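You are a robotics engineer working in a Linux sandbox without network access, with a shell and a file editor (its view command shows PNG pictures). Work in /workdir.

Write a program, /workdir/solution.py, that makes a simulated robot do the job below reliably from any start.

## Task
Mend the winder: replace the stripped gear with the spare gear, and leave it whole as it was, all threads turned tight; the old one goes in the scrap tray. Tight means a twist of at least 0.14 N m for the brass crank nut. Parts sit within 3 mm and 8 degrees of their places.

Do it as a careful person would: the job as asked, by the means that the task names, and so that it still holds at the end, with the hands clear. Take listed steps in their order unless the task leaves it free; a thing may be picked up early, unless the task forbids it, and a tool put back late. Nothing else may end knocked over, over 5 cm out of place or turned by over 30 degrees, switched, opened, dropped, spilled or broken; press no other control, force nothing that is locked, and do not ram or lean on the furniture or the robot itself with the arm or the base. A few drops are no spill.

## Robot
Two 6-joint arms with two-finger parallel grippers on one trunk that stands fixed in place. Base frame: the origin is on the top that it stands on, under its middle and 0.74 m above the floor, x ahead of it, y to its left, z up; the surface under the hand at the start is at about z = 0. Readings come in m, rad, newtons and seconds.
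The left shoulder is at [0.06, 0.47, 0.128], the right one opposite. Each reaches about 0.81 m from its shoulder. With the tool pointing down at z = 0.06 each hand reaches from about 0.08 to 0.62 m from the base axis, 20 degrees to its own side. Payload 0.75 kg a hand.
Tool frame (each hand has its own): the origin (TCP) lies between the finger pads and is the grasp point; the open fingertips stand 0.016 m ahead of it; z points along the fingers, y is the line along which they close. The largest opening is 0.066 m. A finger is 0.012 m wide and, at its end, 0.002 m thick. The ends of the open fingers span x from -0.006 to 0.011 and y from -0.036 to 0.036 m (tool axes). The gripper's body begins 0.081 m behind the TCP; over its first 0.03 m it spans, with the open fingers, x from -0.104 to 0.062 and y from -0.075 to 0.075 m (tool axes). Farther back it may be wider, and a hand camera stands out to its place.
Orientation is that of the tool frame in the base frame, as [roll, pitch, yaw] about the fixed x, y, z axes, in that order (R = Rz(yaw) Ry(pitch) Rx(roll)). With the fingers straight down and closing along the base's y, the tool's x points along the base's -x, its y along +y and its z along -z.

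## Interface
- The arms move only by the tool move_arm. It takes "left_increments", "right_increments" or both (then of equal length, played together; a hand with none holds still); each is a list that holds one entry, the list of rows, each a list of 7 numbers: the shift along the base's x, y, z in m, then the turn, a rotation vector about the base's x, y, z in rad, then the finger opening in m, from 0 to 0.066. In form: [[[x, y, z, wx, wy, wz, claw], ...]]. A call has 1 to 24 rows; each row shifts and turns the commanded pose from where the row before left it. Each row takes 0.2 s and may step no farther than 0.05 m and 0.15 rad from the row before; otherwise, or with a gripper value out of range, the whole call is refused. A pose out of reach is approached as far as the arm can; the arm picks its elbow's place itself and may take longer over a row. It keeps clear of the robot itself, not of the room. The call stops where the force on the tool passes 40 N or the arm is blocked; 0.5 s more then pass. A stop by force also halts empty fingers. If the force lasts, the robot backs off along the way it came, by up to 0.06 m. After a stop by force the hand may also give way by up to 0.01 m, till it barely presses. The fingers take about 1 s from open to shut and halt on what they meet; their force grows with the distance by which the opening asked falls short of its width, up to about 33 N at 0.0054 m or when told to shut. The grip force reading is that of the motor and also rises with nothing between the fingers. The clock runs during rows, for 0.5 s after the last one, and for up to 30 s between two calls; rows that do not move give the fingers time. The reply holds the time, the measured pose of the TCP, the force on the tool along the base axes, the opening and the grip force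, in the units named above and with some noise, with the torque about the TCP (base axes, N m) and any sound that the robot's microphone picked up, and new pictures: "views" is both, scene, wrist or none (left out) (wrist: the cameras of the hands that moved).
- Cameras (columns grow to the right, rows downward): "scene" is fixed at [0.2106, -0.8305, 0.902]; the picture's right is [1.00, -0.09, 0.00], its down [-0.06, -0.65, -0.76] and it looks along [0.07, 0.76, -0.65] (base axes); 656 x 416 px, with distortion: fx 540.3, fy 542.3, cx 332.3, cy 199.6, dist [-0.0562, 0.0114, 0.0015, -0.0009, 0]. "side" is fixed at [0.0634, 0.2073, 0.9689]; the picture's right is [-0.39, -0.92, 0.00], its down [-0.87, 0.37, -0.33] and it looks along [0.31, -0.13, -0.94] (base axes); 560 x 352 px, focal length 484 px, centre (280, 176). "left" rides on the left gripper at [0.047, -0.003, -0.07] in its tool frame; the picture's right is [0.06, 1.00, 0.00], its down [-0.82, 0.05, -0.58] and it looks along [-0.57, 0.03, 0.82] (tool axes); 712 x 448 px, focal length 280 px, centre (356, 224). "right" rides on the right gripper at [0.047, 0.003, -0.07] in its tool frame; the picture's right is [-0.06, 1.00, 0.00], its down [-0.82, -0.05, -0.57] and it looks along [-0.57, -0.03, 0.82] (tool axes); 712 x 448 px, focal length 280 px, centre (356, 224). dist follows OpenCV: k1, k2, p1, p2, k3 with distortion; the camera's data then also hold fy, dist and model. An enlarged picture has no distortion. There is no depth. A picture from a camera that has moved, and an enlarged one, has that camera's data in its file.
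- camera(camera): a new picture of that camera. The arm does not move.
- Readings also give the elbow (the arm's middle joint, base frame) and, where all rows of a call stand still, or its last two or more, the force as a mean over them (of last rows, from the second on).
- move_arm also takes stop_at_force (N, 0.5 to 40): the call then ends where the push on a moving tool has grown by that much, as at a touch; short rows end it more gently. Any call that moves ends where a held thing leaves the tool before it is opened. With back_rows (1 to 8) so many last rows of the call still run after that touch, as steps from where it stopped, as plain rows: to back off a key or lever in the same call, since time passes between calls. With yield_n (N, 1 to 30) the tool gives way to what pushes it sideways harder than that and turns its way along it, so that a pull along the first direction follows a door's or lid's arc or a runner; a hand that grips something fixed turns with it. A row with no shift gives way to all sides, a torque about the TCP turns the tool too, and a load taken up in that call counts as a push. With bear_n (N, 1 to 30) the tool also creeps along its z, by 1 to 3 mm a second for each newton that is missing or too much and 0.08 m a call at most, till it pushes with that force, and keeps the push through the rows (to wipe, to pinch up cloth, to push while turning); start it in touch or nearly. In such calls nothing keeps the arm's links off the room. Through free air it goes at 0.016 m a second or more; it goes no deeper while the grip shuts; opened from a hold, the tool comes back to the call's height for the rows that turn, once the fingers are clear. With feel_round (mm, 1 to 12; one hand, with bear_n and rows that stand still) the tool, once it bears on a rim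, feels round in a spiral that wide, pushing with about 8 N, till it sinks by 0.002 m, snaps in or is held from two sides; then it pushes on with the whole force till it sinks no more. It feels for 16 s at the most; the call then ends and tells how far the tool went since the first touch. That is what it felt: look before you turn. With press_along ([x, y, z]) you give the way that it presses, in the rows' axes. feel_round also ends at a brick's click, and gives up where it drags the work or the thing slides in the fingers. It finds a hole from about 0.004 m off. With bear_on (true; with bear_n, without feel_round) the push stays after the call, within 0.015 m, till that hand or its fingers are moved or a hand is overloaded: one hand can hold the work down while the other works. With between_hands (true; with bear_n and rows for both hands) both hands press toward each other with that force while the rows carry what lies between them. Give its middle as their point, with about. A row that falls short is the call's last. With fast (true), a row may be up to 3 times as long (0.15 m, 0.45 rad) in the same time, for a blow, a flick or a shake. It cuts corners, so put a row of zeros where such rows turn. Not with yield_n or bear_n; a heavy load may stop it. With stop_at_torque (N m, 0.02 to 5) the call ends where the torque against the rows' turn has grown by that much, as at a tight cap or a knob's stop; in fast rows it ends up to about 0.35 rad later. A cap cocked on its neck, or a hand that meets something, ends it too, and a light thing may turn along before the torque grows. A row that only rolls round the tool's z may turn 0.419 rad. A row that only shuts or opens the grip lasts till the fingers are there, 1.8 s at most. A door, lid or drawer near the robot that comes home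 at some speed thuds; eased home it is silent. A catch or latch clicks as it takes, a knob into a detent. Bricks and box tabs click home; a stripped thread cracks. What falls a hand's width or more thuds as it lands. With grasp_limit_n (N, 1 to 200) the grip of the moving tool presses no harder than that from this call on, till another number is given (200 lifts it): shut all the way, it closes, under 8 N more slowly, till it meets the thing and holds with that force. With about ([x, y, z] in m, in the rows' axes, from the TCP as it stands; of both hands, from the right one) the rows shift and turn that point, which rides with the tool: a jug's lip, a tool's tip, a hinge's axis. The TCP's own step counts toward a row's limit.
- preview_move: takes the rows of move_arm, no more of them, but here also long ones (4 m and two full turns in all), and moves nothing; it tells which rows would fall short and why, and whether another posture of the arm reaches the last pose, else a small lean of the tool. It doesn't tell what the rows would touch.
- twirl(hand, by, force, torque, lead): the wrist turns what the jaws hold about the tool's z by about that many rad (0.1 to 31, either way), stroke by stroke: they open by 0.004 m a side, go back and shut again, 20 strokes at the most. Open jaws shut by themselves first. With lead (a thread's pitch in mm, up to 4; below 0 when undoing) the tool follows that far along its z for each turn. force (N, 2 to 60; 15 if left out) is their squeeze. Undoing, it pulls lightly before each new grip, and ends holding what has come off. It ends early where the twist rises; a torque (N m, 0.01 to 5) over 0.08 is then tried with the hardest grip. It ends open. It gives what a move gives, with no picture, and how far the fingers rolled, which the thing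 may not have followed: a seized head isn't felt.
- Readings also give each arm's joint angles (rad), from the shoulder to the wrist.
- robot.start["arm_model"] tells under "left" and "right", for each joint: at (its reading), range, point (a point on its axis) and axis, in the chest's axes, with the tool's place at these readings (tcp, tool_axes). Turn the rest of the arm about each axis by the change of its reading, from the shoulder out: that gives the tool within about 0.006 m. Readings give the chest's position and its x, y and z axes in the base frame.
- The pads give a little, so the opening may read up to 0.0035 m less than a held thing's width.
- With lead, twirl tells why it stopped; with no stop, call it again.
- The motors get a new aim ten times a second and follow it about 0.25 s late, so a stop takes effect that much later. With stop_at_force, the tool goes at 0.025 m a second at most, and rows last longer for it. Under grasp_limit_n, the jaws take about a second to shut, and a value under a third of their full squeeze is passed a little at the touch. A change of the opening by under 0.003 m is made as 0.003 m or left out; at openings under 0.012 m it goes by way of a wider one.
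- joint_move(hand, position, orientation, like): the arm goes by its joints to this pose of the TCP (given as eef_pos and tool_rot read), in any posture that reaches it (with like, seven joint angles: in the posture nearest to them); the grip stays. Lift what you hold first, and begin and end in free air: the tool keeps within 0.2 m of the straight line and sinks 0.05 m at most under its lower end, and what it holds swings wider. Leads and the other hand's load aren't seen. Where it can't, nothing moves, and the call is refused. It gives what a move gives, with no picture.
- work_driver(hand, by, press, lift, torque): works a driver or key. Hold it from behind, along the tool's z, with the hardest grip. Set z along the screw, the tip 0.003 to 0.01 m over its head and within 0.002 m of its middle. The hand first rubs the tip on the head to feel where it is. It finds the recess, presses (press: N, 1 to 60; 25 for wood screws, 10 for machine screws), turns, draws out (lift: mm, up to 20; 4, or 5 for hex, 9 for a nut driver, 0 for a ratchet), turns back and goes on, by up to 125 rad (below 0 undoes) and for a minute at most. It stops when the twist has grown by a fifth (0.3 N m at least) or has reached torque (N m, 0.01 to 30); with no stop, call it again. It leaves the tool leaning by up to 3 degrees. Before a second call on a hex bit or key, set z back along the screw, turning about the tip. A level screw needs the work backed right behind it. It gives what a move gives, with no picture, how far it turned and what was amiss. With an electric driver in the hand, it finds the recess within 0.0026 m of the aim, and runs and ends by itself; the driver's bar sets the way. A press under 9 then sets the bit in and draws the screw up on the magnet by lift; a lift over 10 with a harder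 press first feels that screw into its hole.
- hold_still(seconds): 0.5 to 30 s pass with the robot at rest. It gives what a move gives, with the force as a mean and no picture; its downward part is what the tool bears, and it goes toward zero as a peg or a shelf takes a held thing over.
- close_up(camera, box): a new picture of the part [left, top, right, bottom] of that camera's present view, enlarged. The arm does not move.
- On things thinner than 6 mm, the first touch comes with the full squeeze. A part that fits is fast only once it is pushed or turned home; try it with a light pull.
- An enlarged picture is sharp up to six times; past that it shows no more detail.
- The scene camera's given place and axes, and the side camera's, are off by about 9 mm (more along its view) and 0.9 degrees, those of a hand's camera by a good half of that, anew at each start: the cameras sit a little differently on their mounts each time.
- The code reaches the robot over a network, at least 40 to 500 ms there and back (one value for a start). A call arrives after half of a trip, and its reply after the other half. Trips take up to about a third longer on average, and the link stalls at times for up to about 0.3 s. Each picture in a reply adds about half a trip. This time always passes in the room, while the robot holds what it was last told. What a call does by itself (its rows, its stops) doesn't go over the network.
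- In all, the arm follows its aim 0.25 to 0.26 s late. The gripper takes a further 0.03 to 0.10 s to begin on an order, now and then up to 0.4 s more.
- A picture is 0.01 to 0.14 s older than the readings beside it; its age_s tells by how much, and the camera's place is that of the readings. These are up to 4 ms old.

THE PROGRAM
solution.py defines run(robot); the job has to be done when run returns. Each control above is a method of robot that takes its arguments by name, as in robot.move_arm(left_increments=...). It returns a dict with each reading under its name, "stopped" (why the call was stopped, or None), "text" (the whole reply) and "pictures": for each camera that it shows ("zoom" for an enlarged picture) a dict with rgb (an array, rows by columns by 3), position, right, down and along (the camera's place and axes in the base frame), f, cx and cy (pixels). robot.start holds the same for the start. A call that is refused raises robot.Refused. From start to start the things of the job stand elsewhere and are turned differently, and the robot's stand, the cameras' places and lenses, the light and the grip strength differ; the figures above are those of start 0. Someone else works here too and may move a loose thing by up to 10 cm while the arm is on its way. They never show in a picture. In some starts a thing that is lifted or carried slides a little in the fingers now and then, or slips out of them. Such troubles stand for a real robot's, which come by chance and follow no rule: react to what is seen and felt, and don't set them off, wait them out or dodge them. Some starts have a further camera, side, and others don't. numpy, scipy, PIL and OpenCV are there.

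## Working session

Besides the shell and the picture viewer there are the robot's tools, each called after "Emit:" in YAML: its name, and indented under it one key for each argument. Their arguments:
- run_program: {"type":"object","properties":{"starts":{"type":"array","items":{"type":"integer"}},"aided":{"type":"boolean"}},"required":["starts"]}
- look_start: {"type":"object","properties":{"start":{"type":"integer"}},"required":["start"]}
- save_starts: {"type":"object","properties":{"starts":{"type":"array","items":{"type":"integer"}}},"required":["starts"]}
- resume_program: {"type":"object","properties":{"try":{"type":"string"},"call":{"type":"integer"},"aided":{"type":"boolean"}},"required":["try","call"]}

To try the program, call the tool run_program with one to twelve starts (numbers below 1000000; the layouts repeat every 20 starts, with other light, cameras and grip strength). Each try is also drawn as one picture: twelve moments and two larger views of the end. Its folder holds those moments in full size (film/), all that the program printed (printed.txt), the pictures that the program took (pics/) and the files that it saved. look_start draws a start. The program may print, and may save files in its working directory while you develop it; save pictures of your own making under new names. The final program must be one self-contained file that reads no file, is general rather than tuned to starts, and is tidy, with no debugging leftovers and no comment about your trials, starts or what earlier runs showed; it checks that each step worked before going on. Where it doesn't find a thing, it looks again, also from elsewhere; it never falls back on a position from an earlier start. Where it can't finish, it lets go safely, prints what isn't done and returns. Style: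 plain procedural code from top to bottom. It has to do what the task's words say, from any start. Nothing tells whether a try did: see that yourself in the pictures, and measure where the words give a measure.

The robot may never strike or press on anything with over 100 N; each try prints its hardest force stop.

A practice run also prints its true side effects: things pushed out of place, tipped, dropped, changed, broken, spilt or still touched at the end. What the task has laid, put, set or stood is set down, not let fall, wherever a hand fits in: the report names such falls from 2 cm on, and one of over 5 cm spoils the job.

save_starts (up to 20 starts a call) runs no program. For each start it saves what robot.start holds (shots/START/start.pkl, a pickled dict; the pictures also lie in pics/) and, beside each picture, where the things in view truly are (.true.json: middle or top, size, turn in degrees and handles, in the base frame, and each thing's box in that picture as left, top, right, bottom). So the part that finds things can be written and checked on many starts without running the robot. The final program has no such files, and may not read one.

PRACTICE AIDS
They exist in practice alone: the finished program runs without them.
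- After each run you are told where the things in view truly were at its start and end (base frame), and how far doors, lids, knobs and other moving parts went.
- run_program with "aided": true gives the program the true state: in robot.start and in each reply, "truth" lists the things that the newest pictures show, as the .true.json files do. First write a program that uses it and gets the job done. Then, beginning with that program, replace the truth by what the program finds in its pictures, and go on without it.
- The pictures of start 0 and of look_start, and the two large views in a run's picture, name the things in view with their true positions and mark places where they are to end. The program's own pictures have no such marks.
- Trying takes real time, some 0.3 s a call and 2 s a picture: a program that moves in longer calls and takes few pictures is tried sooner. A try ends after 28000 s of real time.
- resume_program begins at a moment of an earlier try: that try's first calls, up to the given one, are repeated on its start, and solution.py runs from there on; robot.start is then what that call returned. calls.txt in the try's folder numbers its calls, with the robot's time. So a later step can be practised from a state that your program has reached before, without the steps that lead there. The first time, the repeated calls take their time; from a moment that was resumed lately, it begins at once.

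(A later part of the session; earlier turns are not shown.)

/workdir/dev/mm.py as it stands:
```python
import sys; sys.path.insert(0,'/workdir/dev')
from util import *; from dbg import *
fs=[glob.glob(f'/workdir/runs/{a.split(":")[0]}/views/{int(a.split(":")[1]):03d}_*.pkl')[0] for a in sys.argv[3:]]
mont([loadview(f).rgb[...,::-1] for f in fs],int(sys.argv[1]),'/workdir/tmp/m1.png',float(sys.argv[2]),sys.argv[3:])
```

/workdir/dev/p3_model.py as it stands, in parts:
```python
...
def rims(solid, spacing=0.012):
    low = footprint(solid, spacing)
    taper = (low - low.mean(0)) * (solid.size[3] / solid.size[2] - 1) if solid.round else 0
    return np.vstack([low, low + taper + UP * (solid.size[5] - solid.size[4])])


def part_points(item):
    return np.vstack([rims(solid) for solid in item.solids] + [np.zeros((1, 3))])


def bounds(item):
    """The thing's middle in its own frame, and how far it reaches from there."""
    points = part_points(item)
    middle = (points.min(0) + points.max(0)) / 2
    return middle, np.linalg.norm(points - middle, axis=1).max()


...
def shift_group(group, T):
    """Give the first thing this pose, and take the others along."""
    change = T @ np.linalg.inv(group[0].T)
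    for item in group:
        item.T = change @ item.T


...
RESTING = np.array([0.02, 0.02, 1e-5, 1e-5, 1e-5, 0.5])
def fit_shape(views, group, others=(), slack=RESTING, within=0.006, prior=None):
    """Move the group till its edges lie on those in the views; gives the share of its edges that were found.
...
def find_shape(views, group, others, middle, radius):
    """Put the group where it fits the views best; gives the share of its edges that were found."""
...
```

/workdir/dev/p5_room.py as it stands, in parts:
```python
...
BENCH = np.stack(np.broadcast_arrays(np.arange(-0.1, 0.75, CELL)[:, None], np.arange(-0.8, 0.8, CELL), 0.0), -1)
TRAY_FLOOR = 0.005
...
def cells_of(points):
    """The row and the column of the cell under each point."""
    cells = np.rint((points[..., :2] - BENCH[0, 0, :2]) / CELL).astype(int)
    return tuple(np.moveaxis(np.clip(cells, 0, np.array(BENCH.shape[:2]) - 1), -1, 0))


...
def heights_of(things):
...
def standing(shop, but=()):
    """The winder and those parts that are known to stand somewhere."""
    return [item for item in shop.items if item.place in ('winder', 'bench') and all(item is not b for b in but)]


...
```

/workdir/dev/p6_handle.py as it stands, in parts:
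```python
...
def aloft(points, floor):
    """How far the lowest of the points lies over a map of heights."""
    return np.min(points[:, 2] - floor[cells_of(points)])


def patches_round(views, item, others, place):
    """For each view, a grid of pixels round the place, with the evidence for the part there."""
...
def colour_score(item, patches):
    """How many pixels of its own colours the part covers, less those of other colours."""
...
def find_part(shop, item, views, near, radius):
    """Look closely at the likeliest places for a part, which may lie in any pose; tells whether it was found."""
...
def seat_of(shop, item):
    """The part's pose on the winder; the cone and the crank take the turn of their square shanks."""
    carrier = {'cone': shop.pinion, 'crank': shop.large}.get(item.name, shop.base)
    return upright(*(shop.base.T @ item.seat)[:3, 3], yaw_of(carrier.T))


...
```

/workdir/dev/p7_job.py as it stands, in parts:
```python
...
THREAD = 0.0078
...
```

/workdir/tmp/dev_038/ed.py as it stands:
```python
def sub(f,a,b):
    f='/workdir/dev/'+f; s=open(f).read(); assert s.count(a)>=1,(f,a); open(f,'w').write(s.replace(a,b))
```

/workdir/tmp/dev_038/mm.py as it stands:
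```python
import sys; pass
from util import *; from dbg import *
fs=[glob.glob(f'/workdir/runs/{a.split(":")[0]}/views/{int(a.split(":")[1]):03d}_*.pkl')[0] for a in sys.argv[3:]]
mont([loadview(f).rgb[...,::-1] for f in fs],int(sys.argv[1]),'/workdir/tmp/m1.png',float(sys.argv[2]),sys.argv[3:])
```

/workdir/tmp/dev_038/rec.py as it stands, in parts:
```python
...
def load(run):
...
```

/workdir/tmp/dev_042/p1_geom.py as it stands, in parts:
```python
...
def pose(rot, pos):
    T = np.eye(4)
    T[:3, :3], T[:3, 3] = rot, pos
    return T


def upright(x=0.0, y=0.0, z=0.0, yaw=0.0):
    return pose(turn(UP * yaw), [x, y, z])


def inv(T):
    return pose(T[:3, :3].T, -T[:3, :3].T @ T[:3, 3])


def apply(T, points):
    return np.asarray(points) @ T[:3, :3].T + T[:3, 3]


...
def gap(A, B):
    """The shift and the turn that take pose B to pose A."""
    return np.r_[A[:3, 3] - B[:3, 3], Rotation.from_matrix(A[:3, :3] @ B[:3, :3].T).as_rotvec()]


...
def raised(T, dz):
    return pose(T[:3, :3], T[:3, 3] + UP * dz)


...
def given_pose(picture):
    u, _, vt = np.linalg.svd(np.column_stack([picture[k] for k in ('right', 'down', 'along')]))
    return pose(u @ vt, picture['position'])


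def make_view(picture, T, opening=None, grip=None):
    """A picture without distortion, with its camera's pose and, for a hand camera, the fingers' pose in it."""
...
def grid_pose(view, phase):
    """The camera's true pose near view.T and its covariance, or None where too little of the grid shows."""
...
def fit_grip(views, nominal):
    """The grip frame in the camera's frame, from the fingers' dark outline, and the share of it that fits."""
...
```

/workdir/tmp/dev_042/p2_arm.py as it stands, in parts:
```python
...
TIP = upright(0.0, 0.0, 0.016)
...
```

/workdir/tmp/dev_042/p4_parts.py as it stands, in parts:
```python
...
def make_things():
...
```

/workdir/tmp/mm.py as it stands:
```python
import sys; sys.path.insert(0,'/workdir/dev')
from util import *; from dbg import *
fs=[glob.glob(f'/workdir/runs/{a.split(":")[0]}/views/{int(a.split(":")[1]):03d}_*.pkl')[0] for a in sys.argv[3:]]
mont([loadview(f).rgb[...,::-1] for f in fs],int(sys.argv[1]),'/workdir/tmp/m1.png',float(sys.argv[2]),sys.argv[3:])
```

View /workdir/tmp/m1.png

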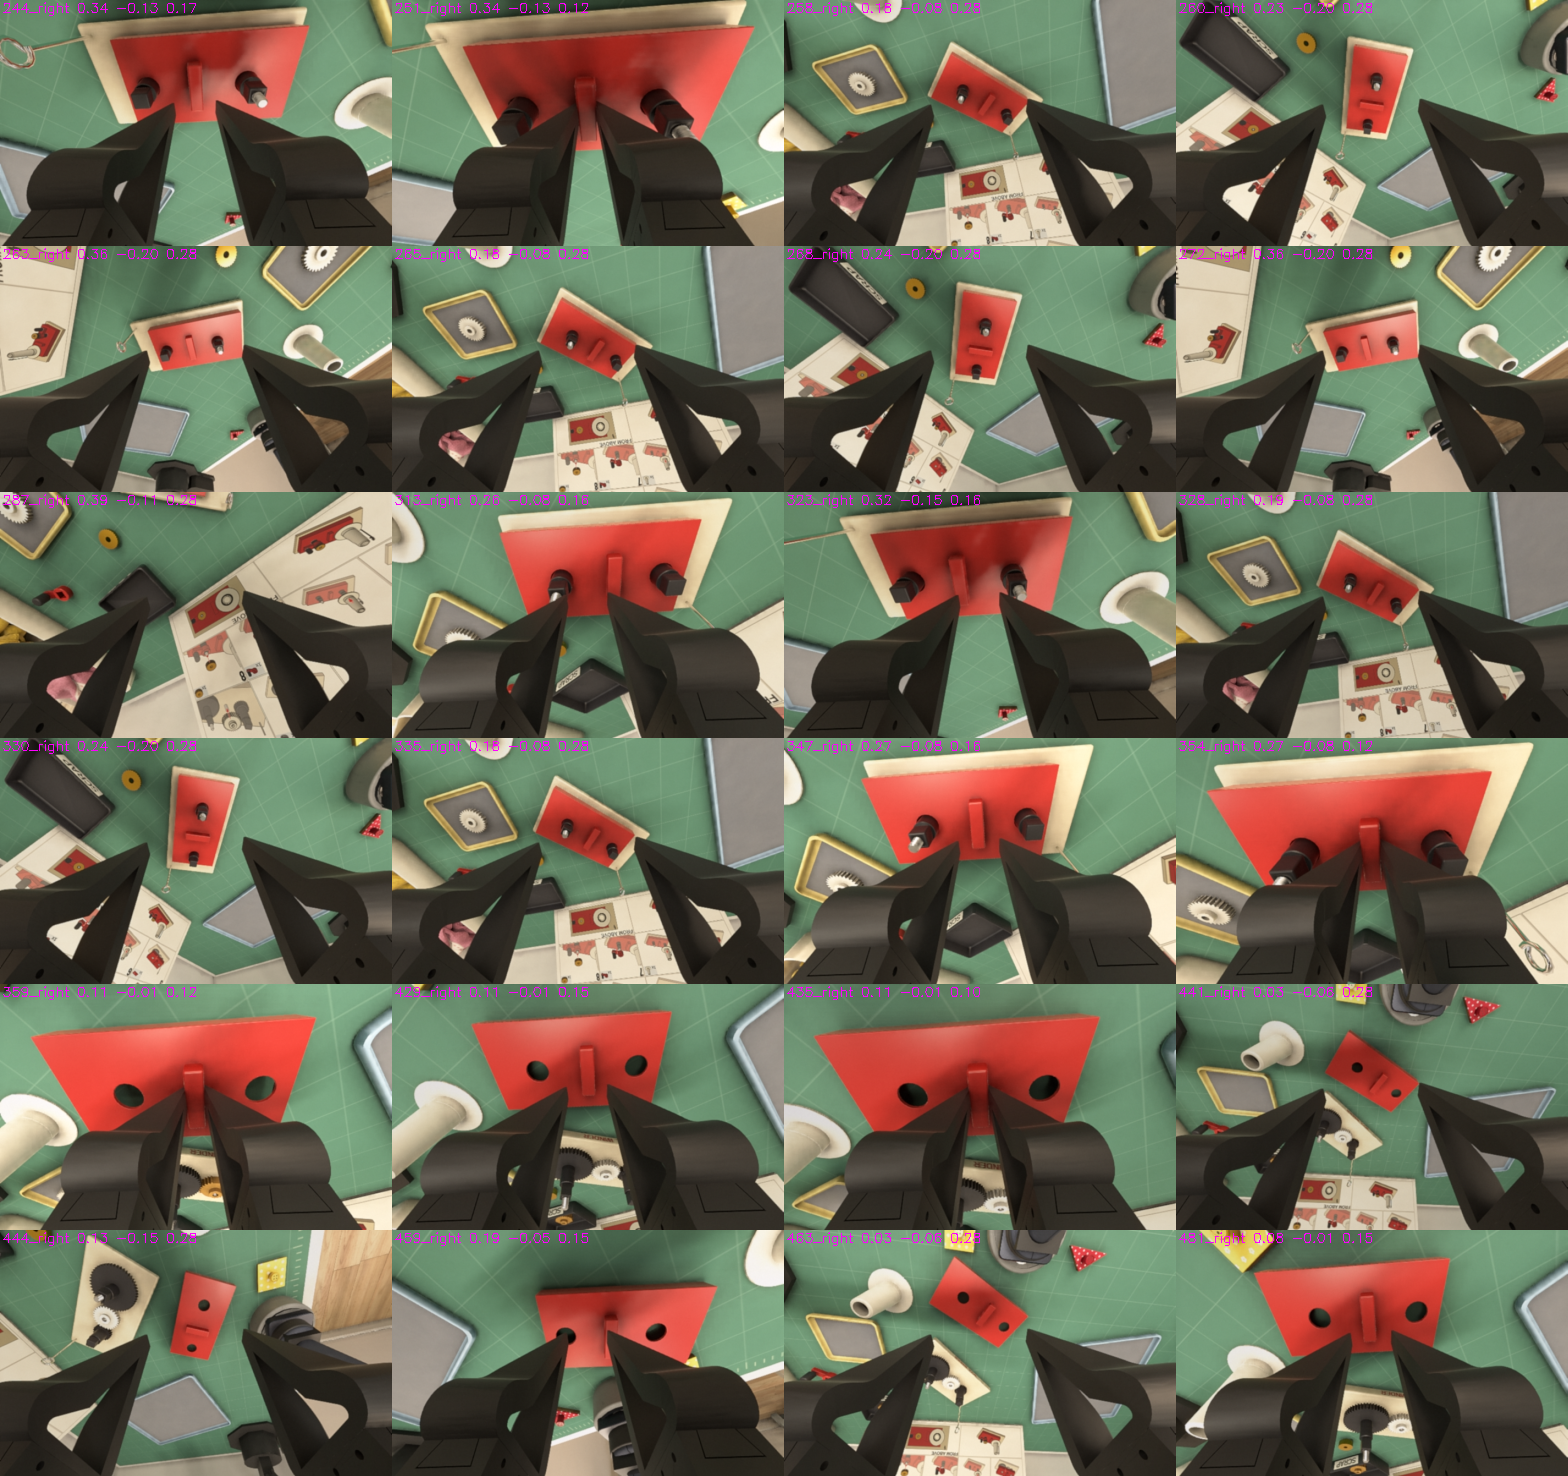

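```bash
cd /workdir/dev; sed -n 95,135p p1_geom.py; grep -n "def grid_pose" -A32 p1_geom.py; cat ../runs/043_start75/pics/266_zoom.json; echo; cat dbg.py
```

```text
# ---------------------------------------------------------------- pictures

def given_pose(picture):
    u, _, vt = np.linalg.svd(np.column_stack([picture[k] for k in ('right', 'down', 'along')]))
    return pose(u @ vt, picture['position'])


def make_view(picture, T, opening=None, grip=None):
    """A picture without distortion, with its camera's pose and, for a hand camera, the fingers' pose in it."""
    rgb, f = np.asarray(picture['rgb']), picture['f']
    centre = np.array([picture['cx'], picture['cy']]) - 0.5
    if picture.get('dist') is not None:
        lens = np.array([[f, 0, centre[0]], [0, picture.get('fy', f), centre[1]], [0, 0, 1]])
        ideal = np.array([[f, 0, centre[0]], [0, f, centre[1]], [0, 0, 1]])
        rgb = cv2.undistort(rgb, lens, np.asarray(picture['dist'], float), None, ideal)
    return Record(rgb=rgb, soft=cv2.GaussianBlur(rgb.astype(np.float32), (0, 0), 0.8), f=f, centre=centre,
                  T=T, opening=opening, grip=grip, exact=False)


def project(view, points):
    c = apply(inv(view.T), points)
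    return view.centre + view.f * c[..., :2] / np.maximum(c[..., 2:], 1e-3)


def rays(view, pixels):
    """Directions, in the camera's frame, of the rays through these pixels."""
    pixels = np.atleast_2d(pixels)
    return np.column_stack([(pixels - view.centre) / view.f, np.ones(len(pixels))])


def sample(image, pixels):
    flat = pixels.reshape(-1, 2)
    values = [map_coordinates(image[..., c], [flat[:, 1], flat[:, 0]], order=1, mode='nearest') for c in range(3)]
    return np.stack(values, -1).reshape(pixels.shape[:-1] + (3,))


def inside(view, pixels, margin=0):
    h, w = view.rgb.shape[:2]
    return np.all((pixels >= margin) & (pixels <= np.array([w, h]) - 1 - margin), axis=-1)
224:def grid_pose(view, phase):
225-    """The camera's true pose near view.T and its covariance, or None where too little of the grid shows."""
226-    marks, along = grid_marks(view)
227-    if len(marks) < 150:
228-        return None
229-    T, info, share = grid_fit(view, view.T, marks, along, phase)
230-    if share < 0.7:
231-        other = grid_fit(view, grid_search(view.T, marks, along, phase), marks, along, phase)
232-        if other[2] > share + 0.05:
233-            T, info, share = other
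234-    T[:2, 3] = view.T[:2, 3] + wrap(T[:2, 3] - view.T[:2, 3], GRID)
235-    return (T, 2.0 * np.linalg.inv(info)) if share > 0.5 else None
236-
237-
238-# ---------------------------------------------------------------- the fingers in a hand camera's picture
239-# The grip frame has the tool's axes and lies on the last joint's axis, level with the very ends of the fingers.
240-
241-FINGER = np.array([[0.0138, 0.0160, -0.03], [0.0083, 0.0015, 0], [0.0083, -0.0001, 0],
242-                   [-0.0017, -0.0001, 0], [-0.0124, 0.0029, -0.03]])
243-
244-
245-def finger_outline(opening, side):
246-    return (FINGER + [0, opening / 2, 0]) * [1, side, 1]
247-
248-
249-def behind_fingers(view, pixels, margin=2.5):
250-    hidden = np.zeros(pixels.shape[:-1], bool)
251-    if view.grip is not None:
252-        for side in (-1, 1):
253-            outline = project(view, apply(view.T @ view.grip, finger_outline(view.opening, side)))
254-            within = np.ones_like(hidden)
255-            for a, b in zip(outline[:-1], outline[1:]):
256-                within &= (pixels - a) @ unit(np.array([b[1] - a[1], a[0] - b[0]])) * side > -margin
{"position": [0.1845, -0.0825, 0.2785], "right": [0.1641, 0.9864, -0.0064], "down": [0.7895, -0.1276, 0.6004], "along": [0.5914, -0.1035, -0.7997], "f": 568.6, "cx": 348.9, "cy": 315.3, "age_s": 0.022}
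"""dev helpers used inside runs"""
import pickle,os,numpy as np,cv2,time
from scipy.spatial.transform import Rotation
N=[0]; ROBOT=[None]; OUT=[None]; T0=time.time()
def note(*a):
    if ROBOT[0] is None: print(*a); return
    if OUT[0] is None: OUT[0]=open('out.txt','w')
    print(f'{ROBOT[0].n} v{N[0]}',*a,file=OUT[0],flush=True)
def mm(T):
    T=np.asarray(T)
    v=np.r_[T[:3,3]*1000,np.degrees(Rotation.from_matrix(T[:3,:3]).as_euler('xyz'))] if T.ndim==2 else np.r_[T[:3]*1000,np.degrees(T[3:])]
    return '['+' '.join(f'{x:.1f}' for x in v[:3])+' |'+''.join(f' {x:.1f}' for x in v[3:])+']'
def keep(view,tag=None):
    if ROBOT[0] is None: return view
    if tag is None:
        import inspect
        st=[f.function for f in inspect.stack(0)[1:6]]; tag=[f for f in st if f not in('look','enlarge','look_closely','sight_part')][0]+'Z'*(st[0]=='enlarge')
    os.makedirs('views',exist_ok=True); N[0]+=1
    d={k:v for k,v in vars(view).items() if k!='soft'}
    d['rgb']=cv2.imencode('.png',d['rgb'])[1]
    if SHOP[0] is not None: d['things']={k:(v.T.copy(),v.place) for k,v in vars(SHOP[0]).items() if hasattr(v,'solids')}
    pickle.dump(d,open(f'views/{N[0]:03d}_{tag.replace(" ","")}.pkl','wb')); return view
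SHOP=[None]
def loadview(path):
    from types import SimpleNamespace
    d=pickle.load(open(path,'rb'))
    if d['rgb'].ndim<3: d['rgb']=cv2.imdecode(d['rgb'],1)
    d['soft']=cv2.GaussianBlur(d['rgb'].astype(np.float32),(0,0),0.8)
    return SimpleNamespace(**d)
def checkpoint(shop,name):
    SHOP[0]=shop
    if ROBOT[0] is None: return
    note('==',name,f'sim {ROBOT[0].t:.0f} wall {time.time()-T0:.0f}')
    for a in shop.arms: a.robot=None
    shop.views=[]; pickle.dump((shop,name),open(f's{ROBOT[0].n}.pkl','wb'))
    for a in shop.arms: a.robot=ROBOT[0]
def restore(robot,path):
    """the saved shop, with the present shapes and facts"""
    from p4_parts import make_things
    shop,name=pickle.load(open(path,'rb'))
    for a in shop.arms: a.robot=robot; a.sightings=getattr(a,'sightings',[]); a.width=getattr(a,'width',0)
    for k,t in vars(make_things()).items():
        if hasattr(shop,k): vars(getattr(shop,k)).update({f:v for f,v in vars(t).items() if f not in('T','place')})
        else: setattr(shop,k,t)
    SHOP[0]=shop; shop.obstacles[-1]=0.27; shop.obstacles[:,[0,-1]]=0.27
    return shop,name
def save_state(arms,extra=None,name='state'):
    pickle.dump(([{k:v for k,v in vars(a).items() if k!='robot'} for a in arms],extra),open(name+'.pkl','wb'))
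def load_state(robot,path):
    from types import SimpleNamespace
    A,extra=pickle.load(open(path,'rb'))
    return [SimpleNamespace(robot=robot,**a) for a in A],extra

def stat(arm,path,mark,way,learn,relax,dwell):
    if ROBOT[0] is None: return
    import inspect
    with open('stat.pkl','ab') as f: pickle.dump(dict(n=ROBOT[0].n,arm=arm.name,q0=path[0],rows=len(path),mark=mark,way=way,q=arm.q,learn=learn,relax=relax,dwell=dwell,held=arm.held and arm.held.name,by=[x.function for x in inspect.stack(0)[2:5]]),f)
```

```bash
cd /workdir/dev; cat > an47.py <<'EOF'
"""rebuild views from a final-build run's pictures"""
from an33 import *; import json,p6_handle,sys,time
from PIL import Image
def pic(run,n,name='*'):
    f=glob.glob(f'/workdir/runs/{run}/pics/{n:03d}_{name}.png')[0]; p=json.load(open(f[:-3]+'json')); p['rgb']=np.array(Image.open(f).convert('RGB')); return p
class Replay:
    def __init__(s,run,hand,ns,phase=(0.021,0.020)):
        s.run=run; s.phase=np.array(phase); side=1 if hand=='left' else -1
        right=np.array([0.06*side,1,0]); along=np.array([-0.57,0.03*side,0.82]); R=np.column_stack([right,np.cross(along,right),along]); u,_,vt=np.linalg.svd(R)
        mount=pose(u@vt,[0.047,-0.003*side,-0.07])
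        s.grip,share=fit_grip([make_view(pic(run,n),np.eye(4),0.066) for n in ns],inv(mount)@TIP); print('fingers',share)
        s.fix=np.eye(4)
    def view(s,n,opening=0.066):
        p=pic(s.run,n); v=make_view(p,given_pose(p)@s.fix,opening,s.grip); f=grid_pose(v,s.phase); v.given=given_pose(p)
        if f is not None: v.T,v.exact=f[0],True
        print(n,v.exact,mm(gap(v.T,v.given)))
        return v
    def zoom(s,v,n):
        p=pic(s.run,n); return make_view(p,v.T@inv(v.given)@given_pose(p),v.opening,v.grip)
    def close(s,ns):
        out=[]
        for n in ns: v=s.view(n); out+=[v,s.zoom(v,n+1)]
        return out
def bare_shop():
    shop=make_things(); shop.items = [shop.base, shop.large, shop.pinion, shop.old, shop.spare, shop.cover, shop.cone, shop.crank, shop.nut]
    for item in shop.items[1:]: item.T = item.seat.copy()
    shop.nut.T, shop.spare.T = raised(shop.nut.seat, -THREAD), upright(z=TRAY_FLOOR)
    shop.obstacles, shop.ground = np.zeros((2,) + BENCH.shape[:2]); shop.reserved={}
    return shop
if __name__=='__main__':
    r=Replay('043_start75','right',[21,24,27,29,32]); vs=[r.view(n) for n in (21,24,27,29,32)]
    shop=bare_shop(); winder=[i for i in shop.items if i is not shop.spare]
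    print(find_shape(vs,winder,[],(0.3,0),0.5),mm(shop.base.T))
    v=r.view(244,0.028); g=[shop.base,shop.large,shop.pinion,shop.old,shop.cover]
    print(fit_shape([v],g,[],RESTING),mm(shop.base.T))
    around=[r.view(n) for n in (258,260,263)]
    b=shop.base.T.copy(); print(fit_shape(around,g,[],RESTING,0.012),mm(shop.base.T))
    sets=[r.close(ns) for ns in ((265,268,272),(276,279,282),(335,338,341))]
    pickle.dump((vs,v,around,sets,b,shop.base.T),open('../tmp/r75.pkl','wb'))
EOF
time python3 an47.py
```

```text
fingers 0.932
21 True [-19.7 -4.8 13.7 | 2.0 1.0 -6.1]
24 True [-20.5 -7.4 13.9 | 1.5 1.2 -5.9]
27 True [-18.9 -18.5 13.5 | 1.0 1.9 -5.9]
29 True [-18.7 -18.2 14.1 | 0.6 2.1 -6.1]
32 True [-21.1 -6.4 13.4 | 1.4 1.5 -6.0]
0.8791368059433278 [301.3 -108.9 0.0 | -0.0 0.0 -136.8]
244 True [-1.9 -24.8 11.8 | 0.3 2.2 -6.7]
0.7677312824178777 [301.4 -109.0 0.0 | -0.0 0.0 -136.8]
258 True [-17.5 -5.0 14.8 | 0.7 1.6 -6.3]
260 True [-18.7 -19.6 13.4 | 1.0 2.1 -6.4]
263 True [-4.0 24.7 11.4 | 0.7 2.2 -6.3]
0.6970283871415716 [301.5 -108.6 0.0 | 0.0 0.0 -136.9]
265 True [-17.4 -4.7 14.6 | 0.7 1.5 -6.3]
268 True [-18.4 -19.6 13.4 | 1.0 2.1 -6.4]
272 True [-4.0 24.7 11.2 | 0.7 2.2 -6.3]
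276 True [-16.9 -4.9 14.7 | 0.8 1.6 -6.2]
279 True [-18.4 -19.7 13.4 | 1.0 2.1 -6.3]
282 True [-4.0 24.5 11.0 | 0.7 2.2 -6.2]
335 True [-17.6 -4.7 14.6 | 0.7 1.5 -6.3]
338 True [-18.2 -19.4 13.2 | 1.0 2.1 -6.4]
341 True [-4.0 24.7 10.9 | 0.7 2.3 -6.3]
real	0m13.243s
user	0m13.044s
sys	0m0.294s
```

```bash
cd /workdir/dev; sed -i 's/r=Replay(.043_start75.,.right.,\[21,24,27,29,32\]); vs/r=Replay("043_start75","right",[21,24,27,29,32],(0.030,0.030)); vs/' an47.py; python3 an47.py; cat > an48.py <<'EOF'
from an47 import *
vs,v,around,sets,b,b2=pickle.load(open('../tmp/r75.pkl','rb'))
shop=bare_shop(); g=[shop.base,shop.large,shop.pinion,shop.old,shop.cover]; shift_group(g,b)
for i in g: i.place='winder'
shop.cover.place=None; item=shop.cover; seat=seat_of(shop,item); print('seat',mm(seat)); item.T=raised(seat,0.03)
it=iter(sets[:2])
def la(shop,point,size): print('look at',(point*1e3).round()); return next(it)
p6_handle.look_around=la
try: print(find_part(shop,item,around,apply(item.T,bounds(item)[0]),0.14),mm(item.T),item.place)
except StopIteration: print('not found')
EOF
time python3 an48.py
```

```text
fingers 0.932
21 True [-11.2 5.5 13.8 | 2.0 0.9 -6.1]
24 True [-11.5 2.6 13.9 | 1.5 1.2 -5.9]
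27 True [-9.9 -8.5 13.5 | 1.0 1.9 -5.9]
29 True [-9.7 -8.2 14.1 | 0.6 2.1 -6.1]
32 True [-12.1 3.6 13.4 | 1.4 1.5 -6.0]
0.8772723110219343 [310.3 -98.9 0.0 | -0.0 0.0 -136.8]
244 True [7.1 -14.8 11.8 | 0.3 2.2 -6.7]
0.7677312859763639 [310.4 -99.0 0.0 | -0.0 0.0 -136.8]
258 True [-8.5 5.0 14.8 | 0.7 1.6 -6.3]
260 True [-9.7 -9.6 13.4 | 1.0 2.1 -6.4]
263 True [5.0 -15.3 11.4 | 0.7 2.2 -6.3]
0.8971061093247589 [310.4 -98.5 0.0 | -0.0 -0.0 -136.9]
265 True [-8.4 5.3 14.6 | 0.7 1.5 -6.3]
268 True [-9.4 -9.6 13.4 | 1.0 2.1 -6.4]
272 True [5.0 -15.3 11.2 | 0.7 2.2 -6.3]
276 True [-7.9 5.1 14.7 | 0.8 1.6 -6.2]
279 True [-9.4 -9.7 13.4 | 1.0 2.1 -6.3]
282 True [5.0 -15.5 11.0 | 0.7 2.2 -6.2]
335 True [-8.6 5.3 14.6 | 0.7 1.5 -6.3]
338 True [-9.2 -9.4 13.2 | 1.0 2.1 -6.4]
341 True [5.0 -15.3 10.9 | 0.7 2.3 -6.3]
seat [310.4 -99.0 16.1 | 0.0 0.0 -136.8]
  fits [(0.98, '[310.3 -98.4 16.1 | -0.1 -0.4 -136.9]'), (0.98, '[310.3 -98.4 16.2 | -0.1 -0.4 -136.9]'), (0.21, '[311.6 -96.6 43.1 | 5.7 3.3 -136.2]')]
  upright [(0.98, '[310.3 -98.4 16.1 | -0.1 -0.4 -136.9]'), (0.23, '[310.7 -99.3 2.5 | 0.0 -0.0 -136.9]')]
  place [315. -90.  44.] 0.33
  place [ 400. -250.   69.] 0.032
  place [ 525. -190.   44.] 0.016
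look at [ 300. -108.   33.]
  poses [(333, '[300.9 -105.4 37.5 | -0.1 -0.5 -135.1]'), (327, '[299.8 -106.1 44.7 | 1.7 -6.3 -135.6]'), (327, '[300.5 -106.8 44.6 | -2.7 -5.3 -136.6]')]
  fits [(0.49, '[310.3 -98.4 16.3 | -0.2 -0.1 -136.9]'), (0.49, '[310.3 -98.4 16.3 | -0.2 -0.1 -136.9]'), (0.49, '[310.3 -98.4 16.3 | -0.2 -0.1 -136.9]')]
  fits [(0.65, '[307.1 -101.3 16.4 | 0.3 0.0 43.1]'), (0.49, '[310.3 -98.4 16.3 | -0.2 -0.1 -136.9]'), (0.47, '[310.4 -98.4 36.5 | 179.8 -0.2 -136.9]')]
  free cover 0.7 [305.6 -102.7 16.4 | 0.2 -0.1 43.1]
True [305.7 -102.7 16.1 | 0.0 -0.0 43.1] winder
real	1m31.884s
user	1m32.746s
sys	0m0.327s
```

```bash
cd /workdir/dev; grep -n "def rims" -A22 p3_model.py; grep -n "def part_points" -A6 p3_model.py; grep -n "def footprint" -A14 p3_model.py; cat > an49.py <<'EOF'
from an47 import *
vs,v,around,sets,b,b2=pickle.load(open('../tmp/r75.pkl','rb'))
shop=bare_shop(); g=[shop.base,shop.large,shop.pinion,shop.old,shop.cover]; shift_group(g,b)
for i in g: i.place='winder'
item=shop.cover; others=standing(shop,[item]); item.T=P(310.3,-98.4,16.3,-0.2,-0.1,-136.9)
tops = np.maximum(shop.ground, heights_of(others)); floor = np.maximum(shop.ground, cv2.erode(tops, np.ones((7, 7))))
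pts=apply(item.T,part_points(item)); d=pts[:,2]-floor[cells_of(pts)]
print(d.min(),(part_points(item)[d<0]*1e3).round(1),floor[cells_of(pts)][d<0])
print(aloft(pts,tops))
patches=patches_round(sets[0][::2],item,others+[shop.scrap],np.array([0.3,-0.108,0.033])); print(colour_score(item,patches))
EOF
python3 an49.py
```

```text
35:def rims(solid, spacing=0.012):
36-    low = footprint(solid, spacing)
37-    taper = (low - low.mean(0)) * (solid.size[3] / solid.size[2] - 1) if solid.round else 0
38-    return np.vstack([low, low + taper + UP * (solid.size[5] - solid.size[4])])
39-
40-
41-def part_points(item):
42-    return np.vstack([rims(solid) for solid in item.solids] + [np.zeros((1, 3))])
43-
44-
45-def bounds(item):
46-    """The thing's middle in its own frame, and how far it reaches from there."""
47-    points = part_points(item)
48-    middle = (points.min(0) + points.max(0)) / 2
49-    return middle, np.linalg.norm(points - middle, axis=1).max()
50-
51-
52-def palette_of(things):
53-    return np.array([COLOURS[solid.colour] for item in things for solid in item.solids] + [COLOURS['mat']], float)
54-
55-
56-def shift_group(group, T):
57-    """Give the first thing this pose, and take the others along."""
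41:def part_points(item):
42-    return np.vstack([rims(solid) for solid in item.solids] + [np.zeros((1, 3))])
43-
44-
45-def bounds(item):
46-    """The thing's middle in its own frame, and how far it reaches from there."""
47-    points = part_points(item)
23:def footprint(solid, spacing):
24-    """Points round a solid's lower rim, in their order."""
25-    if solid.round:
26-        x, y, r0, _, z0, _ = solid.size
27-        a = np.linspace(0, 2 * np.pi, max(8, int(7 * r0 / spacing)), endpoint=False)
28-        return np.column_stack([x + r0 * np.cos(a), y + r0 * np.sin(a), 0 * a + z0])
29-    x0, x1, y0, y1, z0, _ = solid.size
30-    corners = np.array([[x1, y1, z0], [x0, y1, z0], [x0, y0, z0], [x1, y0, z0]])
31-    return np.vstack([np.linspace(a, b, int(norm(b - a) / spacing) + 1, endpoint=False)
32-                      for a, b in zip(corners, np.roll(corners, -1, 0))])
33-
34-
35-def rims(solid, spacing=0.012):
36-    low = footprint(solid, spacing)
37-    taper = (low - low.mean(0)) * (solid.size[3] / solid.size[2] - 1) if solid.round else 0
-0.00970065541572205 [[0. 0. 0.]] [0.03]
-0.034403135511533914
338.78208721277366
```

```bash
cd /workdir/dev; cat > ed6.py <<'EOF'
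from ed import sub
sub('p3_model.py','''    return np.vstack([rims(solid) for solid in item.solids] + [np.zeros((1, 3))])''','''    return np.vstack([rims(solid) for solid in item.solids] + [rims(item.solids[0]).mean(0)])''')
EOF
PYTHONPATH=. python3 ed6.py
cat > an50.py <<'EOF'
from an47 import *
shop=bare_shop(); shop.nut.T=shop.nut.seat.copy(); shop.spare.T=shop.spare.seat.copy()
order=[shop.base,shop.large,shop.pinion,shop.old,shop.cover,shop.cone,shop.crank,shop.nut]; rng=np.random.default_rng(0); worst={}
for _ in range(60):
    shift_group(order,upright(*rng.uniform(0.2,0.3,2),0,rng.uniform(-3,3)))
    for k in range(3,8):
        item,others=order[k],order[:k]
        tops = heights_of(others); floor = cv2.erode(tops, np.ones((7, 7))); pts=apply(item.T,part_points(item))
        worst.setdefault(item.name,[]).append((aloft(pts,floor),aloft(pts,tops)))
for n,w in worst.items(): print(n,'floor min',round(np.min(w,0)[0]*1e3,1),'tops max',round(np.max(w,0)[1]*1e3,1))
EOF
python3 an50.py; (python3 an48.py); cat x6.py; grep -h "INJECT\|DROP" ../runs/03[89]_*/out.txt | head -60
```

```text
stripped gear floor min -0.1 tops max -15.8
cover floor min 0.1 tops max -32.6
cone floor min 16.1 tops max -12.4
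crank floor min 16.1 tops max -19.7
nut floor min 40.1 tops max -3.5
seat [310.4 -99.0 16.1 | 0.0 0.0 -136.8]
  fits [(0.98, '[310.3 -98.4 16.1 | -0.1 -0.4 -136.9]'), (0.98, '[310.3 -98.4 16.2 | -0.1 -0.4 -136.9]'), (0.21, '[311.6 -96.6 43.1 | 5.7 3.3 -136.2]')]
  upright [(0.98, '[310.3 -98.4 16.1 | -0.1 -0.4 -136.9]'), (0.23, '[310.7 -99.3 2.5 | 0.0 -0.0 -136.9]')]
  place [315. -90.  44.] 0.33
  place [ 400. -250.   69.] 0.032
  place [ 525. -190.   44.] 0.016
look at [ 300. -108.   33.]
  poses [(332, '[303.1 -107.9 33.4 | -0.0 -0.5 -137.9]'), (330, '[300.4 -110.5 39.5 | -2.2 -3.2 -133.6]'), (328, '[301.7 -110.8 34.2 | -7.4 6.0 -134.3]')]
  fits [(0.99, '[310.3 -98.4 16.3 | -0.2 -0.1 -136.9]'), (0.99, '[310.3 -98.4 16.3 | -0.2 -0.1 -136.9]'), (0.99, '[310.3 -98.4 16.3 | -0.2 -0.1 -136.9]')]
  fits [(0.99, '[310.3 -98.4 16.3 | -0.2 -0.1 -136.9]'), (0.8, '[289.5 -117.8 16.3 | 0.2 0.2 43.1]'), (0.65, '[307.1 -101.3 16.4 | 0.3 0.0 43.1]')]
  free cover 0.99 [310.3 -98.4 16.3 | -0.2 -0.1 -136.9]
True [310.3 -98.4 16.1 | -0.0 -0.0 -136.9] winder

# stress test: the fingers go slack during or just after the lift off the winder
PLAN=Record(rows=None,drops=set(),rng=None,lifting=False)
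_send,_pick_up,_run=send,pick_up,run
def pick_up(shop,arm,item,width):
    PLAN.rows=None
    if item.place=='winder' and item.name not in PLAN.drops and PLAN.rng.random()<0.55: PLAN.rows=int(PLAN.rng.integers(4,8)+item.entries[0]/0.005*PLAN.rng.random()+4*(PLAN.rng.random()<0.3))
    PLAN.drops.add(item.name); _pick_up(shop,arm,item,width)
def send(arm,commands,claws=None,**options):
    if PLAN.rows is not None and arm.held is not None and len(commands)>1:
        if len(commands)>PLAN.rows:
            k,PLAN.rows=PLAN.rows,None; commands=commands[:k+3]
            _send(arm,commands,[0.0]*max(len(commands)-3,0)+[arm.width+0.008]*min(3,len(commands)))
            note('DROP',arm.held.name,mm(inv(dbg.SHOP[0].base.T)@grip_pose(arm)@arm.hold),'base',mm(dbg.SHOP[0].base.T))
            return _send(arm,[arm.command]*6,[arm.width+0.008]*2+[0.0]*4)
        PLAN.rows-=len(commands)
    return _send(arm,commands,claws,**options)
_recover=recover
def recover(shop):
    lost=shop.lost or next((a.held for a in shop.arms if has_dropped(a)),None)
    _recover(shop)
    if lost is not None: note('FOUND',lost.name,lost.place,mm(lost.T),'in base',mm(inv(shop.base.T)@lost.T))
def run(robot):
    PLAN.rng=np.random.default_rng(int(np.asarray(robot.start['pictures']['left']['rgb']).sum())+SEED)
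    robot=rec.Rec(robot); shop=make_shop(robot); persist(shop,take_stock); steps=steps_of(shop); plan_room(shop,nearest_arm(shop.arms,shop.base.T[:3,3]))
    try:
        for name,*step in steps[:5]: checkpoint(shop,name); persist(shop,*step)
        print('five steps done')
    except Failed as trouble: print('FAILED',trouble); note('FAILED',trouble,traceback.format_exc()[-600:])
    checkpoint(shop,'end')
SEED=2
149 v27 DROP nut [4.7 -35.8 98.5 | 0.0 -0.3 -5.2] base [356.6 110.2 -0.0 | -0.0 0.0 -67.8]
246 v54 DROP crank [49.7 -0.4 137.6 | -0.2 0.3 0.9] base [356.9 110.2 -0.0 | -0.0 0.0 -68.1]
146 v26 DROP nut [49.3 0.5 99.9 | 0.2 -0.2 0.3] base [238.5 133.2 -0.0 | -0.0 0.0 -111.4]
224 v50 DROP stripped gear [-8.4 -1.2 51.4 | -0.2 -0.1 -0.3] base [329.8 130.6 -0.0 | -0.0 0.0 -59.4]
137 v26 DROP nut [50.8 0.7 99.8 | 0.2 -0.1 -0.1] base [214.0 -83.2 0.0 | 0.0 -0.0 -135.0]
349 v113 DROP cone [-42.1 0.5 86.4 | -0.0 -0.1 -0.2] base [213.5 -84.9 0.0 | 0.0 -0.0 -134.7]
180 v33 DROP crank [48.2 -1.4 87.7 | -0.5 0.6 -0.2] base [368.9 132.2 0.0 | -0.0 0.0 -77.9]
138 v27 DROP nut [-7.3 35.9 137.1 | 0.1 0.3 6.8] base [222.5 105.8 0.0 | -0.0 -0.0 -78.1]
230 v59 DROP crank [49.4 -0.9 89.1 | 0.0 -0.1 0.5] base [222.0 104.6 0.0 | -0.0 -0.0 -77.3]
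148 v26 DROP nut [50.0 -1.6 100.5 | 0.1 0.3 0.0] base [311.5 -100.8 0.0 | 0.0 -0.0 -136.8]
564 v181 DROP cone [-45.8 -0.3 86.3 | -0.1 0.0 0.1] base [310.6 -101.7 0.0 | 0.0 -0.0 -136.6]
159 v33 DROP crank [49.3 -0.7 89.6 | 0.1 -0.5 -0.0] base [305.3 86.7 0.0 | -0.0 0.0 -85.2]
312 v88 DROP stripped gear [-7.5 -0.0 51.5 | 0.1 -0.2 0.0] base [304.7 86.0 0.0 | -0.0 0.0 -84.7]
155 v28 DROP nut [49.7 -0.2 99.7 | -0.0 0.1 -0.1] base [356.0 110.2 0.0 | -0.0 0.0 -68.1]
245 v54 DROP crank [49.9 -0.3 77.4 | -0.2 -0.1 0.1] base [356.1 110.3 -0.0 | -0.0 0.0 -68.5]
317 v79 DROP cover [0.9 0.6 70.5 | -0.0 0.4 0.0] base [355.9 110.8 0.0 | -0.0 0.0 -68.2]
369 v95 DROP stripped gear [-8.0 0.8 49.5 | -0.1 -0.1 -0.2] base [356.0 110.6 0.0 | -0.0 0.0 -68.2]
180 v33 DROP crank [49.0 -0.6 80.3 | -0.0 -0.0 -0.3] base [238.6 132.4 -0.0 | 0.0 0.0 -111.5]
216 v45 DROP cover [-1.5 -0.3 68.4 | -0.4 0.2 -0.1] base [397.1 142.6 -0.0 | 0.0 0.0 -87.8]
269 v61 DROP stripped gear [-7.5 0.5 51.5 | 0.2 0.1 -0.1] base [397.1 143.1 -0.0 | 0.0 -0.0 -87.7]
150 v27 DROP nut [11.2 -155.6 99.6 | 0.1 -0.2 24.1] base [379.5 89.1 0.0 | -0.0 0.0 -103.4]
395 v110 DROP stripped gear [-7.6 -0.6 50.7 | -0.2 0.2 -0.1] base [379.1 89.2 0.0 | -0.0 0.0 -103.1]
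155 v26 DROP nut [49.0 0.5 99.0 | 0.1 0.0 0.0] base [366.4 92.7 0.0 | -0.0 0.0 -133.6]
250 v59 DROP cone [-43.4 0.5 86.5 | 0.2 -0.0 0.1] base [366.0 92.6 -0.0 | -0.0 0.0 -133.6]
322 v82 DROP stripped gear [-8.9 0.0 51.0 | 0.0 0.1 0.1] base [366.1 92.3 0.0 | -0.0 0.0 -133.7]
134 v26 DROP nut [51.5 -0.2 99.8 | -0.0 -0.0 -0.2] base [214.2 -83.0 0.0 | 0.0 -0.0 -135.2]
210 v52 DROP crank [51.5 0.9 87.3 | 0.2 0.0 -0.6] base [213.8 -82.8 0.0 | 0.0 0.0 -135.3]
199 v45 DROP cover [-1.0 -1.0 70.2 | -0.0 0.0 -0.1] base [235.2 -63.7 0.0 | -0.0 -0.0 -126.3]
248 v61 DROP stripped gear [-5.3 -0.9 50.5 | -0.1 -0.2 -0.1] base [235.2 -63.3 0.0 | 0.0 -0.0 -126.4]
139 v26 DROP nut [50.8 -0.7 99.3 | 0.0 0.1 0.1] base [311.5 -100.7 0.0 | 0.0 -0.0 -136.8]
217 v52 DROP crank [50.9 0.1 87.7 | 0.2 -0.1 -0.3] base [311.1 -100.4 0.0 | 0.0 -0.0 -136.8]
301 v84 DROP cone [3.5 -9.9 97.8 | 0.2 0.3 14.0] base [311.0 -100.8 0.0 | 0.0 -0.0 -136.8]
```

```bash
cd /workdir/dev; grep -H "look_for cover 0" ../runs/03[2-9]_*/out.txt | sed 's#../runs/##; s#/out.txt:# #' | awk '{print $1":"substr($3,2)}' > ../tmp/cov.txt; cat ../tmp/cov.txt | tr '\n' ' '; grep -H "FOUND cover" ../runs/03[89]_*/out.txt | cut -c9-; (python3 an37.py 0 2 $(cat ../tmp/cov.txt) > ../tmp/c0.txt 2>&1 & python3 an37.py 1 2 $(cat ../tmp/cov.txt) > ../tmp/c1.txt 2>&1; wait); cat ../tmp/c0.txt ../tmp/c1.txt
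```

```text
032_start21:157 032_start22:76 032_start24:95 032_start27:124 032_start30:48 032_start36:101 033_start22:3 033_start22:15 033_start22:27 033_start22:39 034_start24:3 034_start24:15 034_start24:27 035_start30:3 036_start25:123 036_start26:134 036_start31:76 036_start37:122 036_start39:71 036_start39:117 037_start44:81 039_start20:82 039_start22:48 039_start24:97 039_start30:48 039_start20/out.txt:336 v88 FOUND cover winder [356.0 111.2 16.1 | 0.0 -0.0 -68.3] in base [-0.3 0.3 16.1 | 0.0 -0.0 -0.1]
039_start22/out.txt:235 v54 FOUND cover bench [399.6 142.5 32.1 | 16.4 0.1 -88.0] in base [0.2 2.4 32.1 | 16.4 0.1 -0.1]
039_start24/out.txt:358 v103 FOUND cover bench [376.6 90.7 32.3 | -15.5 0.1 -102.3] in base [-1.0 -3.1 32.3 | -15.5 0.1 0.9]
039_start30/out.txt:218 v54 FOUND cover winder [235.2 -64.3 16.1 | -0.0 -0.0 -127.6] in base [0.5 0.4 16.1 | -0.0 0.0 -1.2]
Still running in the background as job /tmp/bash_jobs.1000/af9f5535e7c5 (pid 13595).
```

```bash
cd /workdir; cat tmp/c0.txt tmp/c1.txt | sort
```

```text
032_start21 157 was cover 0.91 [287.1 388.9 5.5 | -0.1 0.1 -0.4] | now True [287.2 388.8 5.0 | -0.0 -0.0 -0.4] 1 1 93
032_start22 76 was cover 0.87 [291.5 208.2 32.6 | 177.5 -5.9 56.8] | now True [306.9 231.8 35.3 | -177.3 6.0 -123.2] 1 1 94
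032_start24 95 was None | now True [266.2 -31.5 35.2 | -177.8 1.1 -93.0] 1 3 90
032_start27 124 was cover 0.88 [310.7 -159.2 8.5 | 6.5 -2.6 70.0] | now True [310.7 -159.2 8.5 | 6.5 -2.6 70.0] 1 1 94
032_start30 48 was cover 0.97 [266.0 -97.2 59.5 | -179.9 25.7 -24.0] | now True [281.4 -104.1 28.9 | 0.0 -25.7 156.0] 1 1 114
032_start36 101 was cover 0.91 [390.3 131.5 34.2 | -0.2 0.2 -127.9] | now True [389.7 131.6 36.0 | -0.0 0.0 -128.0] 1 1 123
033_start22 15 was cover 0.93 [302.6 377.2 39.3 | -179.9 8.6 148.7] | now True [302.6 377.2 39.3 | -179.9 8.6 148.7] 1 1 86
033_start22 27 was cover 0.93 [338.6 503.6 39.6 | 180.0 8.5 -179.9] | now True [338.6 503.6 39.6 | 180.0 8.5 -179.9] 1 1 85
033_start22 39 was cover 0.83 [358.8 437.2 47.9 | -89.8 0.0 150.3] | now True [358.8 437.2 47.9 | -89.8 0.0 150.3] 1 1 88
034_start24 15 was cover 0.86 [346.2 448.8 39.2 | 180.0 3.2 178.8] | now True [346.2 448.8 39.2 | 180.0 3.2 178.8] 1 1 94
034_start24 27 was cover 0.83 [326.0 350.1 47.9 | -89.8 0.0 -1.5] | now True [326.0 350.1 47.9 | -89.8 0.0 -1.5] 1 1 91
036_start25 123 was cover 0.89 [327.4 372.5 5.6 | 0.4 0.2 -174.9] | now True [327.4 372.5 5.0 | 0.0 0.0 -174.9] 1 1 93
036_start26 134 was cover 0.92 [334.7 371.7 9.3 | 3.5 -1.1 -171.3] | now True [334.7 371.7 9.3 | 3.5 -1.1 -171.3] 1 1 93
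036_start31 76 was cover 0.93 [317.6 162.4 18.3 | 0.2 -15.8 -51.3] | now True [317.6 162.4 18.3 | 0.2 -15.8 -51.3] 1 1 120
036_start37 122 was cover 0.96 [280.3 264.1 13.0 | 4.4 3.9 -46.6] | now True [280.3 264.1 13.0 | 4.4 3.9 -46.6] 1 1 92
036_start39 117 was cover 0.93 [193.0 -57.8 0.4 | 0.4 -0.0 55.3] | now True [193.1 -57.8 0.0 | 0.0 -0.0 55.3] 1 1 110
036_start39 71 was cover 0.94 [343.2 -74.8 31.6 | 26.8 -10.6 -31.9] | now True [343.2 -74.8 31.6 | 26.8 -10.6 -31.9] 1 1 106
037_start44 81 was cover 0.94 [334.4 416.4 5.7 | 0.1 0.1 -173.7] | now True [334.4 416.4 5.0 | 0.0 0.0 -173.7] 1 1 105
039_start20 82 was cover 0.87 [356.0 111.3 16.3 | 0.0 0.0 -68.3] | now True [356.0 111.2 16.1 | 0.0 -0.0 -68.3] 1 1 124
039_start22 48 was cover 0.93 [399.6 142.5 32.1 | 16.4 0.1 -88.0] | now True [399.6 142.5 32.1 | 16.4 0.1 -88.0] 1 1 120
039_start24 97 was cover 0.89 [376.6 90.7 32.3 | -15.5 0.1 -102.3] | now True [376.6 90.7 32.3 | -15.5 0.1 -102.3] 1 1 121
039_start30 48 was cover 0.97 [235.2 -64.3 16.3 | -0.1 -0.2 -127.6] | now True [235.2 -64.3 16.1 | -0.0 -0.0 -127.6] 1 1 124
```

```bash
cd /workdir; grep -h "^032_start22 76\|^032_start24 95\|^032_start30 48\|^032_start36 101" tmp/r0.txt tmp/r1.txt; sed -n '/look_for cover 0/,+16p' runs/032_start36/out.txt | cut -c1-220; cd dev; python3 mm.py 3 0.7 032_start30:50 032_start30:52 032_start30:54 032_start36:103 032_start36:105 032_start36:107
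```

```text
032_start36 101 was cover 0.91 [390.3 131.5 34.2 | -0.2 0.2 -127.9] | now True [389.7 131.6 36.0 | -0.0 0.0 -128.0] 1 1 112
032_start22 76 was cover 0.87 [291.5 208.2 32.6 | 177.5 -5.9 56.8] | now True [306.9 231.8 35.3 | -177.3 6.0 -123.2] 1 1 83
032_start24 95 was None | now True [266.2 -31.5 35.2 | -177.8 1.1 -93.0] 1 3 82
032_start30 48 was cover 0.97 [266.0 -97.2 59.5 | -179.9 25.7 -24.0] | now True [281.4 -104.1 28.9 | 0.0 -25.7 156.0] 1 1 106
370 v101 look_for cover 0 [388.5 129.3 70.3 | -0.2 0.3 -127.0]
370 v101   upright 0.26 [399.3 121.4 2.5 | 0.0 0.0 52.2]
370 v101   place [390. 120.  39.] 0.206
370 v101   place [505.  35.  74.] 0.021
370 v101   place [510. 220.  59.] 0.01
379 v107   poses [(168, '[386.1 119.1 27.0 | 174.7 6.6 -126.1]'), (167, '[387.8 119.5 26.8 | 165.1 -0.2 52.1]'), (167, '[386.2 120.1 27.0 | -178.8 8.7 -124.3]')]
379 v107   fits [(np.float64(0.76), 0.91, '[390.3 131.5 34.2 | -0.2 0.2 -127.9]'), (np.float64(0.76), 0.91, '[390.3 131.5 34.2 | -0.2 0.2 -127.9]'), (np.float64(0.75), 0.9, '[390.3 131.5 34.2 | -0.2 0.1 -127.9]')]
379 v107   free cover 0.91 [390.3 131.5 34.2 | -0.2 0.2 -127.9]
379 v107 FOUND cover [389.8 131.6 36.0 | -0.0 0.0 -128.0] in base [-3.9 -1.1 36.0 | -0.0 0.0 -0.8]
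379 v107 grasp left cover 1.1 [0.7 1.5 23.0 | 180.0 0.0 -90.0] [390.5 130.2 59.0 | 180.0 -0.0 142.0]
382 v108   free cover 0.94 [390.7 131.0 34.1 | 0.1 0.4 -128.0]
382 v108 sight cover 0.59 True [390.2 130.4 36.0 | 0.0 -0.0 -128.0] d [0.4 -1.3 0.0 | -0.0 -0.0 -0.1]
386 v108   settled 2 [0.2 0.2 0.0 | 0.1 -0.1 -0.0]
387 v108 width cover 11.1
388 v109   free cover 0.71 [391.0 131.0 34.8 | -0.1 0.4 -127.9]
388 v109 in fingers cover 0.54 [0.4 0.1 0.0 | 0.0 0.0 0.1]
388 v109 hold cover [0.3 1.2 23.3 | -179.6 -0.1 -90.1]
```

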